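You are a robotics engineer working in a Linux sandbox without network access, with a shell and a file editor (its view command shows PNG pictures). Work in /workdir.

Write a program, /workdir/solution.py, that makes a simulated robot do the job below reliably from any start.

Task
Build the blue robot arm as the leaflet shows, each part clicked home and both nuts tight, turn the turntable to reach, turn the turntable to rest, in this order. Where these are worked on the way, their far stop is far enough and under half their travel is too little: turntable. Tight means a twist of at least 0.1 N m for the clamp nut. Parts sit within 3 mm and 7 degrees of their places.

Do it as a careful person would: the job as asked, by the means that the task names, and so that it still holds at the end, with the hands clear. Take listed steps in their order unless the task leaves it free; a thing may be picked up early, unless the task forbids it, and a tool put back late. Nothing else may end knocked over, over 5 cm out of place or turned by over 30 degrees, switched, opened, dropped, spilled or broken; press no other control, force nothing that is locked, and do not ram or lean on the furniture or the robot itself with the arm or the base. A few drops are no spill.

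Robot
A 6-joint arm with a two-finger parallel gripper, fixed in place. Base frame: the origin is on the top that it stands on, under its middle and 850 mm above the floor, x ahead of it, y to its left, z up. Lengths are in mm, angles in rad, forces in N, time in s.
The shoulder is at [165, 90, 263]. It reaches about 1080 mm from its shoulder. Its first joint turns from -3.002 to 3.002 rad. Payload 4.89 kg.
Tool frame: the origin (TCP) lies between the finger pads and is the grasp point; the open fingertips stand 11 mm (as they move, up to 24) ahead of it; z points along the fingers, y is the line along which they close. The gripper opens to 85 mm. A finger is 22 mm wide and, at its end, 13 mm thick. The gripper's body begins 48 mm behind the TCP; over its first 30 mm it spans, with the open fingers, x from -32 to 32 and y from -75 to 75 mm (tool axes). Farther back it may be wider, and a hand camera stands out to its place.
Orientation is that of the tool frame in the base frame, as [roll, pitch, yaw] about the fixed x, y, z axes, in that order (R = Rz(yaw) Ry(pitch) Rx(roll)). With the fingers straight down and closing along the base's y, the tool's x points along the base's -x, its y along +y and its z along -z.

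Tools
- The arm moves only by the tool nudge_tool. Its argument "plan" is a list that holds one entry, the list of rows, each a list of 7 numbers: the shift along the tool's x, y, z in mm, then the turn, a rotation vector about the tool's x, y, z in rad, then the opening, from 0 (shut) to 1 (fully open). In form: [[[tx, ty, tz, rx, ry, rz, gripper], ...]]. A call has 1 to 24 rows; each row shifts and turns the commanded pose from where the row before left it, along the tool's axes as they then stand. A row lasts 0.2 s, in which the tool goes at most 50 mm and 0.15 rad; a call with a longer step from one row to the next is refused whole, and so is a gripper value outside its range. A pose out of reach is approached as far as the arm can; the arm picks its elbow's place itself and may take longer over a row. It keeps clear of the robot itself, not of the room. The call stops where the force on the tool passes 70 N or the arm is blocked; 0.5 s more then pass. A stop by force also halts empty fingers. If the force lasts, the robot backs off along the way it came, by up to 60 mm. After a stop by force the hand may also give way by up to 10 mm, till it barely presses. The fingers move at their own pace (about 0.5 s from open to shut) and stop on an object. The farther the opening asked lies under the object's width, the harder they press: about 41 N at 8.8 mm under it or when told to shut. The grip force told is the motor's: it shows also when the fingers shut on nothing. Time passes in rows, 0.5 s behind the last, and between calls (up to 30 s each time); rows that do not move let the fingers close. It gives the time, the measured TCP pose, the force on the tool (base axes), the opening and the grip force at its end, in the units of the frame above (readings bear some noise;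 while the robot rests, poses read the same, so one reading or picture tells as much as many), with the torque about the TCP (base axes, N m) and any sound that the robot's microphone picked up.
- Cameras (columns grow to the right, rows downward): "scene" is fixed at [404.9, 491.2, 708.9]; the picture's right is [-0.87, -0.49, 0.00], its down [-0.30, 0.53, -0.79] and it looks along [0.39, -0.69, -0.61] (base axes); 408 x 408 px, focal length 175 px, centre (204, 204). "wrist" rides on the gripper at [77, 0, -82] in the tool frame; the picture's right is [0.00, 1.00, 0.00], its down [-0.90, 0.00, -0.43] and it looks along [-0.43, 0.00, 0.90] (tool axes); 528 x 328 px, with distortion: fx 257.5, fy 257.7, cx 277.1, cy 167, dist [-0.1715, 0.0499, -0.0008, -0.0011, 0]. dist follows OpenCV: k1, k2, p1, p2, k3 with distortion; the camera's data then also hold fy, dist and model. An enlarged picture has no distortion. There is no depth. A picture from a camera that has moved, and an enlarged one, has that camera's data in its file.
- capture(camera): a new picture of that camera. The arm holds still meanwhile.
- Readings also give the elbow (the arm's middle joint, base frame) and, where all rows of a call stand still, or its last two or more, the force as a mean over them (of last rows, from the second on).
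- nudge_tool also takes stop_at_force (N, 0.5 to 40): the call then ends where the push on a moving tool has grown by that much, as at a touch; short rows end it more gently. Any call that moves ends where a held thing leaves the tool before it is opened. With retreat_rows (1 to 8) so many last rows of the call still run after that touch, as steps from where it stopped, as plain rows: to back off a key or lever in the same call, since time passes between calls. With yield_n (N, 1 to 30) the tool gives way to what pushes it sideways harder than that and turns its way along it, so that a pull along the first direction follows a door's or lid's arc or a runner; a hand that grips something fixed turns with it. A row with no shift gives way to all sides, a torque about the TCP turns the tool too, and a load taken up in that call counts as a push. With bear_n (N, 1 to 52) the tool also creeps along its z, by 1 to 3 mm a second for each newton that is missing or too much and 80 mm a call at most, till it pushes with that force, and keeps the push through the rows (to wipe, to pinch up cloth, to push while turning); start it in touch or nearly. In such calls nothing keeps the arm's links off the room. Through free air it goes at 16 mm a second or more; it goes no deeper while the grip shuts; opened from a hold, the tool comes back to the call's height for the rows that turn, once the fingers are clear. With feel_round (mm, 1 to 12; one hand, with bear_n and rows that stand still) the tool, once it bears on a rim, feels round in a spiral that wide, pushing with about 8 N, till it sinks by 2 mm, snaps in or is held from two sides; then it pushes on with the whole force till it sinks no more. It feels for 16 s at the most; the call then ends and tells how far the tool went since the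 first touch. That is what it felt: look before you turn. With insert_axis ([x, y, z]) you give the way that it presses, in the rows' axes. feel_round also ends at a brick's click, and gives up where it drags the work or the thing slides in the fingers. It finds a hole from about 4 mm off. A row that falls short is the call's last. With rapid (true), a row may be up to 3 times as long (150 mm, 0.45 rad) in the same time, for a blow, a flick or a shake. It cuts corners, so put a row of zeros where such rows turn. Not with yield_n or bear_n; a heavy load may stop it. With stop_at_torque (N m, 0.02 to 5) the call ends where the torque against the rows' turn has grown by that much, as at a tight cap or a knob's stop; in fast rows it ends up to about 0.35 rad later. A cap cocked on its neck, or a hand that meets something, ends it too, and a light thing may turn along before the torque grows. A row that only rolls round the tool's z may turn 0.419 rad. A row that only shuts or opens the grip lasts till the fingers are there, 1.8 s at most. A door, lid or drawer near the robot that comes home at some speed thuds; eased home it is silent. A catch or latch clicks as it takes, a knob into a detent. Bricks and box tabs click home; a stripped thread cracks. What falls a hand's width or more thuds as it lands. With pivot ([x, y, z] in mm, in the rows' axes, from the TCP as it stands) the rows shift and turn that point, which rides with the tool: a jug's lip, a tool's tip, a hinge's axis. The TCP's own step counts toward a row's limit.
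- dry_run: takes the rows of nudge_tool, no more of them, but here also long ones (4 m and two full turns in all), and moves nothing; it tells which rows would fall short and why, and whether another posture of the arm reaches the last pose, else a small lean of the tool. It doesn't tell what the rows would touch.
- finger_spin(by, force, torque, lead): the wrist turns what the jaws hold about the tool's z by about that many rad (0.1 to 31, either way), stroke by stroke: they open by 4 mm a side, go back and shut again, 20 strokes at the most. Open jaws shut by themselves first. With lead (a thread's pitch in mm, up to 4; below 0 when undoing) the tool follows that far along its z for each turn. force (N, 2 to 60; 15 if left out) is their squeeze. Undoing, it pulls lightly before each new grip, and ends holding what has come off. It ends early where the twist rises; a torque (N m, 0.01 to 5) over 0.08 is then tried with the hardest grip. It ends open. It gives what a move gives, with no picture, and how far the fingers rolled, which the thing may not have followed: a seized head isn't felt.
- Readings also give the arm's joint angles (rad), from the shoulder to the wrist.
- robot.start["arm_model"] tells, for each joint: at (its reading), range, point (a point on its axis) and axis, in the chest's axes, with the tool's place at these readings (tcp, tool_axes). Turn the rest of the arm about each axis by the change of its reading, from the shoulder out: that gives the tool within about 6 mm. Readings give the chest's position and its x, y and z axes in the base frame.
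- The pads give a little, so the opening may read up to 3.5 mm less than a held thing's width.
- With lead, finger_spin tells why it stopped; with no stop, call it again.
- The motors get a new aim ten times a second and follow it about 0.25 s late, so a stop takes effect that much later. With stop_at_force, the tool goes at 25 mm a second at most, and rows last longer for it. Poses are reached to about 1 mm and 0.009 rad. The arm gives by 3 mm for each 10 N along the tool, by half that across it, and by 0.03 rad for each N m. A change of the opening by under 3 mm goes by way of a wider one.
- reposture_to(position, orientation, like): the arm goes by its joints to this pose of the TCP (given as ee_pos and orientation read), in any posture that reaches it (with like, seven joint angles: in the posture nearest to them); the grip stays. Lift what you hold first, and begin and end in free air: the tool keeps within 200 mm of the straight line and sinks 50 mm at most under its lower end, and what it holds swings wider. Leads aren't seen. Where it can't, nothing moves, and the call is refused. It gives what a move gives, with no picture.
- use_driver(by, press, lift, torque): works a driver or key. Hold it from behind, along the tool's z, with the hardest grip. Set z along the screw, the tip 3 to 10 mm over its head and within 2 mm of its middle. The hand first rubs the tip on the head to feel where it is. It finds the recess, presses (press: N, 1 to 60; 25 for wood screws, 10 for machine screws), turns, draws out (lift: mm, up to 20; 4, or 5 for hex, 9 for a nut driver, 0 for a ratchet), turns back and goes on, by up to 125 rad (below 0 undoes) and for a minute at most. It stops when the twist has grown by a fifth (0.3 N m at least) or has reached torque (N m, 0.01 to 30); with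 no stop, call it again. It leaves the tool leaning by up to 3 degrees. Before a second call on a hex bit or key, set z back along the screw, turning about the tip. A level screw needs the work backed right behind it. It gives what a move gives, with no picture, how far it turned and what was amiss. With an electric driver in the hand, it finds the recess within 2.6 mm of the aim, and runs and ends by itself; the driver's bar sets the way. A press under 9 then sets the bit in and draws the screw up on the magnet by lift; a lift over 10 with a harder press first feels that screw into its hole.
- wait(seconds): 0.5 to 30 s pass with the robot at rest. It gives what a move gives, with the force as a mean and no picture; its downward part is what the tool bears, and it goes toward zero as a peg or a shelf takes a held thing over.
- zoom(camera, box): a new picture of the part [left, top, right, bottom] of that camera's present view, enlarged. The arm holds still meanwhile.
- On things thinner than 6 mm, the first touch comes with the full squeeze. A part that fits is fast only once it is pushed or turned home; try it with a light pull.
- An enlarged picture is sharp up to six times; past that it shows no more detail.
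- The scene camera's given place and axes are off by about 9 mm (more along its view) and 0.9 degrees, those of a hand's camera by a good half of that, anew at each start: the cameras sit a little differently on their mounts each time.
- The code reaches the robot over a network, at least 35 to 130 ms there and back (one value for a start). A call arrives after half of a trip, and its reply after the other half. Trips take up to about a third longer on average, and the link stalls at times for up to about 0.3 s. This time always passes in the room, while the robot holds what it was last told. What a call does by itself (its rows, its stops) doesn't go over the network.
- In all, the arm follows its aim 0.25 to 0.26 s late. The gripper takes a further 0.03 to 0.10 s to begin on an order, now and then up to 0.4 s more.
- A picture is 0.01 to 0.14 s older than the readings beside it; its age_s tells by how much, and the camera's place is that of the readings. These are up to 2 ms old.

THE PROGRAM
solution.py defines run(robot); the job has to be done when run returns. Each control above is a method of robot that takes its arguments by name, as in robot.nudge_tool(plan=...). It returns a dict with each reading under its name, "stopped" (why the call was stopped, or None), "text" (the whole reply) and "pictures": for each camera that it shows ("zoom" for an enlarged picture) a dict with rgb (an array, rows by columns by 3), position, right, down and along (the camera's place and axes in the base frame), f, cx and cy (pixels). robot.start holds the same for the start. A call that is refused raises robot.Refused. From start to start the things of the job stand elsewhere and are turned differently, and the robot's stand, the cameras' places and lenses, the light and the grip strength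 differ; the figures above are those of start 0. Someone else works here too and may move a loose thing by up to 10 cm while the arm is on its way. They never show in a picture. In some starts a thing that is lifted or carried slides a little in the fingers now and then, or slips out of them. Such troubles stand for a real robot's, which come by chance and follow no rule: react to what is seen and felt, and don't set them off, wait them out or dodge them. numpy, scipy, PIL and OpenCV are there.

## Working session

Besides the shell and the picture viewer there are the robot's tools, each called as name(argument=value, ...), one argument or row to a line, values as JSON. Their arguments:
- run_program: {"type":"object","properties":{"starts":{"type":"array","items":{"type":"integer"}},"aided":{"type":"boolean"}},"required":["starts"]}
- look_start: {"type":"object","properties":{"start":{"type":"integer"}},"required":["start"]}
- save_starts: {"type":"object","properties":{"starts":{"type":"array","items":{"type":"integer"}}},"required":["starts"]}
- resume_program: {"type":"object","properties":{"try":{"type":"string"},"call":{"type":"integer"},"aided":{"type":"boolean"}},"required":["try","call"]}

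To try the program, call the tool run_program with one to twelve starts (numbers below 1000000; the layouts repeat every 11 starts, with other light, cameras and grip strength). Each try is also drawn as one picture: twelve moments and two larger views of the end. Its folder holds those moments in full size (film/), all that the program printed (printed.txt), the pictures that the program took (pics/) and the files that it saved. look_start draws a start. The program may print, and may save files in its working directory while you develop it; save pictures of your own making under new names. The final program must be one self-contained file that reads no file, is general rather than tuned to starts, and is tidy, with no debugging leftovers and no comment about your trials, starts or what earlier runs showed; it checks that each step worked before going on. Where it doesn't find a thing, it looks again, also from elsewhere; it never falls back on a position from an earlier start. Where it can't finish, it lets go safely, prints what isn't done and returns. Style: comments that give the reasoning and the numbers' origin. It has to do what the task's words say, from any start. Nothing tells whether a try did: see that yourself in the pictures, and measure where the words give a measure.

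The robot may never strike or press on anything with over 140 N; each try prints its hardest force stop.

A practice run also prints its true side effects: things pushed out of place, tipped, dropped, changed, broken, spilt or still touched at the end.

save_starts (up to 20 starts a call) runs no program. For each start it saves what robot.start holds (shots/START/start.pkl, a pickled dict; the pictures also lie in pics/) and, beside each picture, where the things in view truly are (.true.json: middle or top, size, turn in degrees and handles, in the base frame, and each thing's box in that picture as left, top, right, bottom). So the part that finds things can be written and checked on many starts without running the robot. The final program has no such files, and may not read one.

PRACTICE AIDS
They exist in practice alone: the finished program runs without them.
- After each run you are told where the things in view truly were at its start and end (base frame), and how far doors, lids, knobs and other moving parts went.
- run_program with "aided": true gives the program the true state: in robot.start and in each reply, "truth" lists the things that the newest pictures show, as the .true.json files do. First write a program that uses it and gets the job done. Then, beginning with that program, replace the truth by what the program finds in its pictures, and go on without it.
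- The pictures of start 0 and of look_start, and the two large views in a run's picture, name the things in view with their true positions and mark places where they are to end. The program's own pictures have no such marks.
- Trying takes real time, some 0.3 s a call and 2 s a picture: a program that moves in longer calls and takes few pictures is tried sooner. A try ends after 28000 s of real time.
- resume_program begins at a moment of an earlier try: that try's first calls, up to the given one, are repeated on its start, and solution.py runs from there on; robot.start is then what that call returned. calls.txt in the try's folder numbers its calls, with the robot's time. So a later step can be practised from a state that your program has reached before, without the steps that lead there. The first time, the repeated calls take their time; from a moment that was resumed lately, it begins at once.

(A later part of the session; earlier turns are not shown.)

run_program(
  starts=[152,153,154,155,156,157],
)

```text
start 152: the program ran to its end; ended at 1440 s after 753 calls; force stops 0; side effects: none; picture: runs/047_start152/film.png
truly, at the start (base frame, mm): robot arm base middle [885.0, 205.0, 31.0], turned 0.0 degrees; clamp bar middle [703.0, 108.0, 10.0], turned 70.0 degrees; control board middle [1037.0, 71.0, 10.0], turned 175.0 degrees; battery pack middle [889.0, -93.0, 17.0], turned 43.0 degrees; shoulder servo middle [500.0, -73.0, 27.0], turned 164.0 degrees; clamp nut middle [463.0, 123.0, 7.0], turned 25.0 degrees; upper arm middle [444.0, 58.0, 23.0], turned -119.0 degrees; elbow servo middle [601.0, -9.0, 26.0], turned -5.0 degrees; servo clip middle [758.0, -104.0, 13.0], turned -172.0 degrees; forearm middle [596.0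, -109.0, 10.0], turned 152.0 degrees; claw plate middle [863.0, 44.0, 19.0], turned 88.0 degrees; claw servo middle [816.0, 112.0, 15.0], turned 81.0 degrees; claw finger middle [756.0, -3.0, 14.0], turned 4.0 degrees; claw finger middle [994.0, -52.0, 6.0], turned 140.0 degrees; turntable middle [869.0, 208.0, 68.0], turned to 0.0 degrees (shut 0.0, open 120.0); plywood parts board middle [710.0, 5.0, 12.0], turned 0.0 degrees
truly, at the end (base frame, mm): robot arm base middle [884.0, 206.0, 31.0], turned 0.0 degrees; clamp bar middle [869.0, 221.0, 93.0], turned 0.0 degrees; control board middle [967.0, 184.0, 26.0], turned 0.0 degrees; battery pack middle [966.0, 238.0, 22.0], turned 0.0 degrees; shoulder servo middle [868.0, 207.0, 88.0], turned 0.0 degrees; clamp nut middle [834.0, 222.0, 104.0], turned -36.0 degrees; clamp nut middle [902.0, 222.0, 104.0], turned 136.0 degrees; upper arm middle [848.0, 199.0, 145.0], turned 0.0 degrees; elbow servo middle [846.0, 193.0, 209.0], turned 0.0 degrees; servo clip middle [846.0, 208.0, 199.0], turned 0.0 degrees; forearm middle [788.0, 175.0, 228.0], turned 1.0 degrees; claw plate middle [711.0, 174.0, 242.0], turned 0.0 degrees; claw servo middle [711.0, 174.0, 251.0], turned 1.0 degrees; claw finger middle [659.0, 191.0, 242.0], turned 0.0 degrees; claw finger middle [659.0, 157.0, 242.0], turned 0.0 degrees; turntable middle [868.0, 209.0, 68.0], turned to 0.0 degrees (shut 0.0, open 120.0)
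truly, parts that move: turntable turns from 0 (shut) to 120 (open) degrees: 0 at the start, 0 to 120 on the way, 0 at the end; servo tester switch turns from -12 (shut) to 12 (open) degrees: -12 at the start, -12 to -12 on the way, -12 at the end
claw plate: it no longer lies where it did
The arm is built, and was turned to REACH and to REST.

start 153: the program ran to its end; ended at 1411 s after 718 calls; force stops 0; side effects: none; picture: runs/047_start153/film.png
truly, at the start (base frame, mm): robot arm base middle [885.0, 205.0, 31.0], turned 0.0 degrees; clamp bar middle [415.0, 101.0, 4.0], turned 61.0 degrees; control board middle [896.0, 52.0, 18.0], turned 88.0 degrees; battery pack middle [909.0, -60.0, 19.0], turned -65.0 degrees; shoulder servo middle [515.0, 112.0, 23.0], turned 102.0 degrees; clamp nut middle [618.0, 29.0, 15.0], turned 132.0 degrees; clamp nut middle [466.0, -59.0, 8.0], turned -84.0 degrees; upper arm middle [521.0, -11.0, 27.0], turned -45.0 degrees; elbow servo middle [419.0, -20.0, 18.0], turned -21.0 degrees; servo clip middle [723.0, 127.0, 13.0], turned 21.0 degrees; forearm middle [726.0, -52.0, 28.0], turned 55.0 degrees; claw plate middle [820.0, -14.0, 19.0], turned -100.0 degrees; claw servo middle [645.0, 125.0, 15.0], turned 156.0 degrees; claw finger middle [805.0, 105.0, 10.0], turned 177.0 degrees; turntable middle [869.0, 208.0, 68.0], turned to 0.0 degrees (shut 0.0, open 120.0)
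truly, at the end (base frame, mm): robot arm base middle [884.0, 205.0, 31.0], turned 0.0 degrees; clamp bar middle [869.0, 221.0, 93.0], turned 0.0 degrees; control board middle [967.0, 183.0, 26.0], turned 0.0 degrees; battery pack middle [966.0, 237.0, 21.0], turned 0.0 degrees; shoulder servo middle [868.0, 207.0, 88.0], turned 0.0 degrees; clamp nut middle [834.0, 221.0, 104.0], turned 114.0 degrees; clamp nut middle [902.0, 221.0, 104.0], turned 110.0 degrees; upper arm middle [848.0, 198.0, 145.0], turned 0.0 degrees; elbow servo middle [846.0, 193.0, 209.0], turned 0.0 degrees; servo clip middle [846.0, 207.0, 199.0], turned 180.0 degrees; forearm middle [788.0, 175.0, 228.0], turned 0.0 degrees; claw plate middle [711.0, 175.0, 242.0], turned 0.0 degrees; claw servo middle [711.0, 175.0, 251.0], turned 0.0 degrees; claw finger middle [659.0, 192.0, 242.0], turned 0.0 degrees; claw finger middle [659.0, 158.0, 242.0], turned 0.0 degrees; turntable middle [868.0, 208.0, 68.0], turned to 0.0 degrees (shut 0.0, open 120.0)
truly, parts that move: turntable turns from 0 (shut) to 120 (open) degrees: 0 at the start, 0 to 120 on the way, 0 at the end; fifth-lowest-row far-right drawer slides from 0 (shut) to 118 (open) mm: 4 at the start, 4 to 4 on the way, 4 at the end; sweep button slides from 0 (shut) to 3 (open) mm: -0 at the start, -0 to -0 on the way, -0 at the end; motors drawer slides from 0 (shut) to 118 (open) mm: 0 at the start, 0 to 0 on the way, 0 at the end
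The arm is built, and was turned to REACH and to REST.

start 154: the program ran to its end; ended at 1262 s after 689 calls; force stops 0; side effects: none; picture: runs/047_start154/film.png
truly, at the start (base frame, mm): robot arm base middle [885.0, 205.0, 31.0], turned 0.0 degrees; clamp bar middle [700.0, 71.0, 12.0], turned -3.0 degrees; control board middle [996.0, 20.0, 10.0], turned -62.0 degrees; battery pack middle [919.0, -79.0, 19.0], turned 81.0 degrees; shoulder servo middle [604.0, 106.0, 24.0], turned -144.0 degrees; clamp nut middle [1074.0, -26.0, 7.0], turned -64.0 degrees; clamp nut middle [541.0, 5.0, 15.0], turned 59.0 degrees; upper arm middle [486.0, 73.0, 25.0], turned 153.0 degrees; elbow servo middle [601.0, -9.0, 26.0], turned -5.0 degrees; servo clip middle [467.0, -48.0, 17.0], turned 9.0 degrees; forearm middle [661.0, -100.0, 20.0], turned 179.0 degrees; claw plate middle [812.0, 56.0, 19.0], turned 3.0 degrees; claw servo middle [707.0, 113.0, 15.0], turned -156.0 degrees; claw finger middle [809.0, -78.0, 14.0], turned 131.0 degrees; claw finger middle [744.0, -17.0, 14.0], turned -4.0 degrees; turntable middle [869.0, 208.0, 68.0], turned to 0.0 degrees (shut 0.0, open 120.0)
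truly, at the end (base frame, mm): robot arm base middle [884.0, 205.0, 31.0], turned 0.0 degrees; clamp bar middle [869.0, 221.0, 93.0], turned 0.0 degrees; control board middle [967.0, 184.0, 26.0], turned 1.0 degrees; battery pack middle [966.0, 238.0, 21.0], turned -1.0 degrees; shoulder servo middle [868.0, 206.0, 88.0], turned 0.0 degrees; clamp nut middle [902.0, 221.0, 104.0], turned -158.0 degrees; clamp nut middle [834.0, 221.0, 104.0], turned 44.0 degrees; upper arm middle [848.0, 198.0, 145.0], turned 0.0 degrees; elbow servo middle [846.0, 192.0, 209.0], turned 0.0 degrees; servo clip middle [846.0, 207.0, 199.0], turned 180.0 degrees; forearm middle [788.0, 175.0, 228.0], turned 0.0 degrees; claw plate middle [711.0, 175.0, 242.0], turned 0.0 degrees; claw servo middle [711.0, 175.0, 251.0], turned 0.0 degrees; claw finger middle [659.0, 192.0, 242.0], turned 0.0 degrees; claw finger middle [659.0, 157.0, 242.0], turned 0.0 degrees; turntable middle [868.0, 208.0, 68.0], turned to 0.0 degrees (shut 0.0, open 120.0)
truly, parts that move: turntable turns from 0 (shut) to 120 (open) degrees: 0 at the start, 0 to 120 on the way, 0 at the end
The arm is built, and was turned to REACH and to REST.

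start 155: the program ran to its end; ended at 1543 s after 818 calls; force stops 0; side effects: none; picture: runs/047_start155/film.png
truly, at the start (base frame, mm): robot arm base middle [771.0, -481.0, 31.0], turned -45.0 degrees; clamp bar middle [785.0, -751.0, 4.0], turned -66.0 degrees; control board middle [737.0, -609.0, 10.0], turned 165.0 degrees; battery pack middle [565.0, -559.0, 19.0], turned 1.0 degrees; shoulder servo middle [486.0, -330.0, 24.0], turned -15.0 degrees; upper arm middle [317.0, -308.0, 19.0], turned -70.0 degrees; elbow servo middle [363.0, -204.0, 18.0], turned 167.0 degrees; servo clip middle [268.0, -263.0, 13.0], turned -83.0 degrees; forearm middle [380.0, -513.0, 26.0], turned 157.0 degrees; claw plate middle [563.0, -437.0, 19.0], turned 170.0 degrees; claw servo middle [473.0, -621.0, 15.0], turned -166.0 degrees; claw finger middle [359.0, -365.0, 14.0], turned 122.0 degrees; claw finger middle [605.0, -666.0, 14.0], turned -110.0 degrees; turntable middle [762.0, -467.0, 68.0], turned to 0.0 degrees (shut 0.0, open 120.0); relays drawer middle [749.0, 126.0, 307.0], slid to 0.0 (shut 0.0, open 118.0); fifth-lowest-row far-left drawer middle [749.0, 126.0, 262.0], slid to 0.0 (shut 0.0, open 118.0)
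truly, at the end (base frame, mm): robot arm base middle [771.0, -480.0, 31.0], turned -45.0 degrees; clamp bar middle [770.0, -457.0, 93.0], turned -45.0 degrees; control board middle [814.0, -554.0, 26.0], turned -45.0 degrees; battery pack middle [851.0, -515.0, 22.0], turned -45.0 degrees; shoulder servo middle [761.0, -467.0, 88.0], turned -45.0 degrees; clamp nut middle [747.0, -433.0, 104.0], turned -179.0 degrees; clamp nut middle [795.0, -481.0, 104.0], turned 164.0 degrees; upper arm middle [740.0, -459.0, 145.0], turned -45.0 degrees; elbow servo middle [735.0, -462.0, 209.0], turned -45.0 degrees; servo clip middle [745.0, -451.0, 199.0], turned -45.0 degrees; forearm middle [681.0, -433.0, 228.0], turned -45.0 degrees; claw plate middle [627.0, -378.0, 242.0], turned -46.0 degrees; claw servo middle [627.0, -378.0, 251.0], turned -45.0 degrees; claw finger middle [603.0, -329.0, 242.0], turned -45.0 degrees; claw finger middle [578.0, -353.0, 242.0], turned -45.0 degrees; turntable middle [762.0, -466.0, 68.0], turned to 0.0 degrees (shut 0.0, open 120.0)
truly, parts that move: turntable turns from 0 (shut) to 120 (open) degrees: 0 at the start, 0 to 120 on the way, 0 at the end; relays drawer slides from 0 (shut) to 118 (open) mm: 0 at the start, 0 to 0 on the way, 0 at the end; fifth-lowest-row far-left drawer slides from 0 (shut) to 118 (open) mm: 0 at the start, 0 to 0 on the way, 0 at the end; boards drawer slides from 0 (shut) to 118 (open) mm: 0 at the start, 0 to 0 on the way, 0 at the end; proto drawer slides from 0 (shut) to 118 (open) mm: 0 at the start, 0 to 0 on the way, 0 at the end; fifth-lowest-row far-right drawer slides from 0 (shut) to 118 (open) mm: 4 at the start, 4 to 4 on the way, 4 at the end
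green claw finger: it slipped out of the fingers
blue claw finger: it slipped out of the fingers
The arm is built, and was turned to REACH and to REST.

start 156: the program ran to its end; ended at 1324 s after 734 calls; force stops 0; side effects: none; picture: runs/047_start156/film.png
truly, at the start (base frame, mm): robot arm base middle [885.0, 205.0, 31.0], turned 0.0 degrees; clamp bar middle [447.0, -101.0, 4.0], turned -5.0 degrees; control board middle [914.0, 78.0, 18.0], turned -80.0 degrees; battery pack middle [861.0, -67.0, 19.0], turned 19.0 degrees; shoulder servo middle [426.0, 126.0, 19.0], turned 71.0 degrees; clamp nut middle [592.0, -109.0, 7.0], turned -123.0 degrees; upper arm middle [521.0, 110.0, 23.0], turned 91.0 degrees; elbow servo middle [584.0, 62.0, 26.0], turned -168.0 degrees; servo clip middle [666.0, 127.0, 13.0], turned -2.0 degrees; forearm middle [505.0, -35.0, 28.0], turned -30.0 degrees; claw plate middle [830.0, 70.0, 19.0], turned 148.0 degrees; claw finger middle [696.0, -15.0, 14.0], turned 24.0 degrees; claw finger middle [735.0, 118.0, 11.0], turned 83.0 degrees; turntable middle [869.0, 208.0, 68.0], turned to 0.0 degrees (shut 0.0, open 120.0); servo horn middle [222.0, 249.0, 71.0], turned to -0.0 degrees (shut -92.0, open 92.0); battery pack middle [288.0, 241.0, 46.0], turned 0.0 degrees
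truly, at the end (base frame, mm): robot arm base middle [884.0, 205.0, 31.0], turned 0.0 degrees; clamp bar middle [868.0, 221.0, 93.0], turned 1.0 degrees; control board middle [967.0, 183.0, 26.0], turned 0.0 degrees; battery pack middle [966.0, 238.0, 21.0], turned 0.0 degrees; shoulder servo middle [868.0, 207.0, 88.0], turned 0.0 degrees; clamp nut middle [834.0, 221.0, 104.0], turned 72.0 degrees; clamp nut middle [902.0, 221.0, 104.0], turned -75.0 degrees; upper arm middle [848.0, 198.0, 145.0], turned 0.0 degrees; elbow servo middle [846.0, 192.0, 209.0], turned 0.0 degrees; servo clip middle [846.0, 207.0, 199.0], turned 0.0 degrees; forearm middle [788.0, 175.0, 228.0], turned 0.0 degrees; claw plate middle [711.0, 175.0, 242.0], turned 0.0 degrees; claw servo middle [711.0, 175.0, 251.0], turned 0.0 degrees; claw finger middle [659.0, 192.0, 242.0], turned 0.0 degrees; claw finger middle [659.0, 158.0, 242.0], turned -1.0 degrees; turntable middle [868.0, 208.0, 68.0], turned to 0.0 degrees (shut 0.0, open 120.0)
truly, parts that move: turntable turns from 0 (shut) to 120 (open) degrees: 0 at the start, 0 to 120 on the way, 0 at the end; servo horn turns from -92 (shut) to 92 (open) degrees: -0 at the start, -0 to -0 on the way, -0 at the end; relays drawer slides from 0 (shut) to 118 (open) mm: 0 at the start, 0 to 0 on the way, 0 at the end; boards drawer slides from 0 (shut) to 118 (open) mm: 0 at the start, 0 to 0 on the way, 0 at the end; proto drawer slides from 0 (shut) to 118 (open) mm: 0 at the start, 0 to 0 on the way, 0 at the end; fifth-lowest-row far-right drawer slides from 0 (shut) to 118 (open) mm: 4 at the start, 4 to 4 on the way, 4 at the end; sweep button slides from 0 (shut) to 3 (open) mm: -0 at the start, -0 to -0 on the way, -0 at the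 end; servo tester switch turns from -12 (shut) to 12 (open) degrees: -12 at the start, -12 to -12 on the way, -12 at the end
clamp bar: the fingers shut to 0 mm on it, not to 16
The arm is built, and was turned to REACH and to REST.

start 157: the program ran to its end; ended at 1435 s after 755 calls; force stops 0; side effects: none; picture: runs/047_start157/film.png
truly, at the start (base frame, mm): robot arm base middle [771.0, -481.0, 31.0], turned -45.0 degrees; clamp bar middle [552.0, -410.0, 11.0], turned 29.0 degrees; control board middle [595.0, -583.0, 18.0], turned 61.0 degrees; battery pack middle [567.0, -658.0, 19.0], turned 131.0 degrees; shoulder servo middle [476.0, -607.0, 25.0], turned 137.0 degrees; clamp nut middle [533.0, -507.0, 15.0], turned 121.0 degrees; clamp nut middle [285.0, -224.0, 7.0], turned -34.0 degrees; upper arm middle [352.0, -327.0, 25.0], turned -2.0 degrees; elbow servo middle [490.0, -346.0, 24.0], turned 173.0 degrees; servo clip middle [494.0, -472.0, 21.0], turned 35.0 degrees; forearm middle [372.0, -434.0, 28.0], turned 62.0 degrees; claw plate middle [835.0, -706.0, 11.0], turned 170.0 degrees; claw servo middle [614.0, -436.0, 15.0], turned -63.0 degrees; claw finger middle [735.0, -653.0, 6.0], turned -55.0 degrees; claw finger middle [664.0, -537.0, 14.0], turned 177.0 degrees; turntable middle [762.0, -467.0, 68.0], turned to 0.0 degrees (shut 0.0, open 120.0)
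truly, at the end (base frame, mm): robot arm base middle [771.0, -480.0, 31.0], turned -45.0 degrees; clamp bar middle [771.0, -458.0, 93.0], turned -45.0 degrees; control board middle [814.0, -554.0, 26.0], turned -45.0 degrees; battery pack middle [852.0, -515.0, 21.0], turned -45.0 degrees; shoulder servo middle [761.0, -467.0, 88.0], turned -46.0 degrees; clamp nut middle [747.0, -433.0, 104.0], turned 104.0 degrees; clamp nut middle [795.0, -481.0, 104.0], turned -50.0 degrees; upper arm middle [740.0, -459.0, 145.0], turned -46.0 degrees; elbow servo middle [735.0, -461.0, 209.0], turned -46.0 degrees; servo clip middle [745.0, -451.0, 199.0], turned 135.0 degrees; forearm middle [682.0, -432.0, 228.0], turned -45.0 degrees; claw plate middle [627.0, -378.0, 242.0], turned -45.0 degrees; claw servo middle [627.0, -378.0, 251.0], turned -45.0 degrees; claw finger middle [602.0, -329.0, 242.0], turned -44.0 degrees; claw finger middle [578.0, -353.0, 242.0], turned -45.0 degrees; turntable middle [762.0, -466.0, 68.0], turned to 0.0 degrees (shut 0.0, open 120.0)
truly, parts that move: turntable turns from 0 (shut) to 120 (open) degrees: 0 at the start, 0 to 120 on the way, 0 at the end
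servo clip: it no longer lies where it did
The arm is built, and was turned to REACH and to REST.
```

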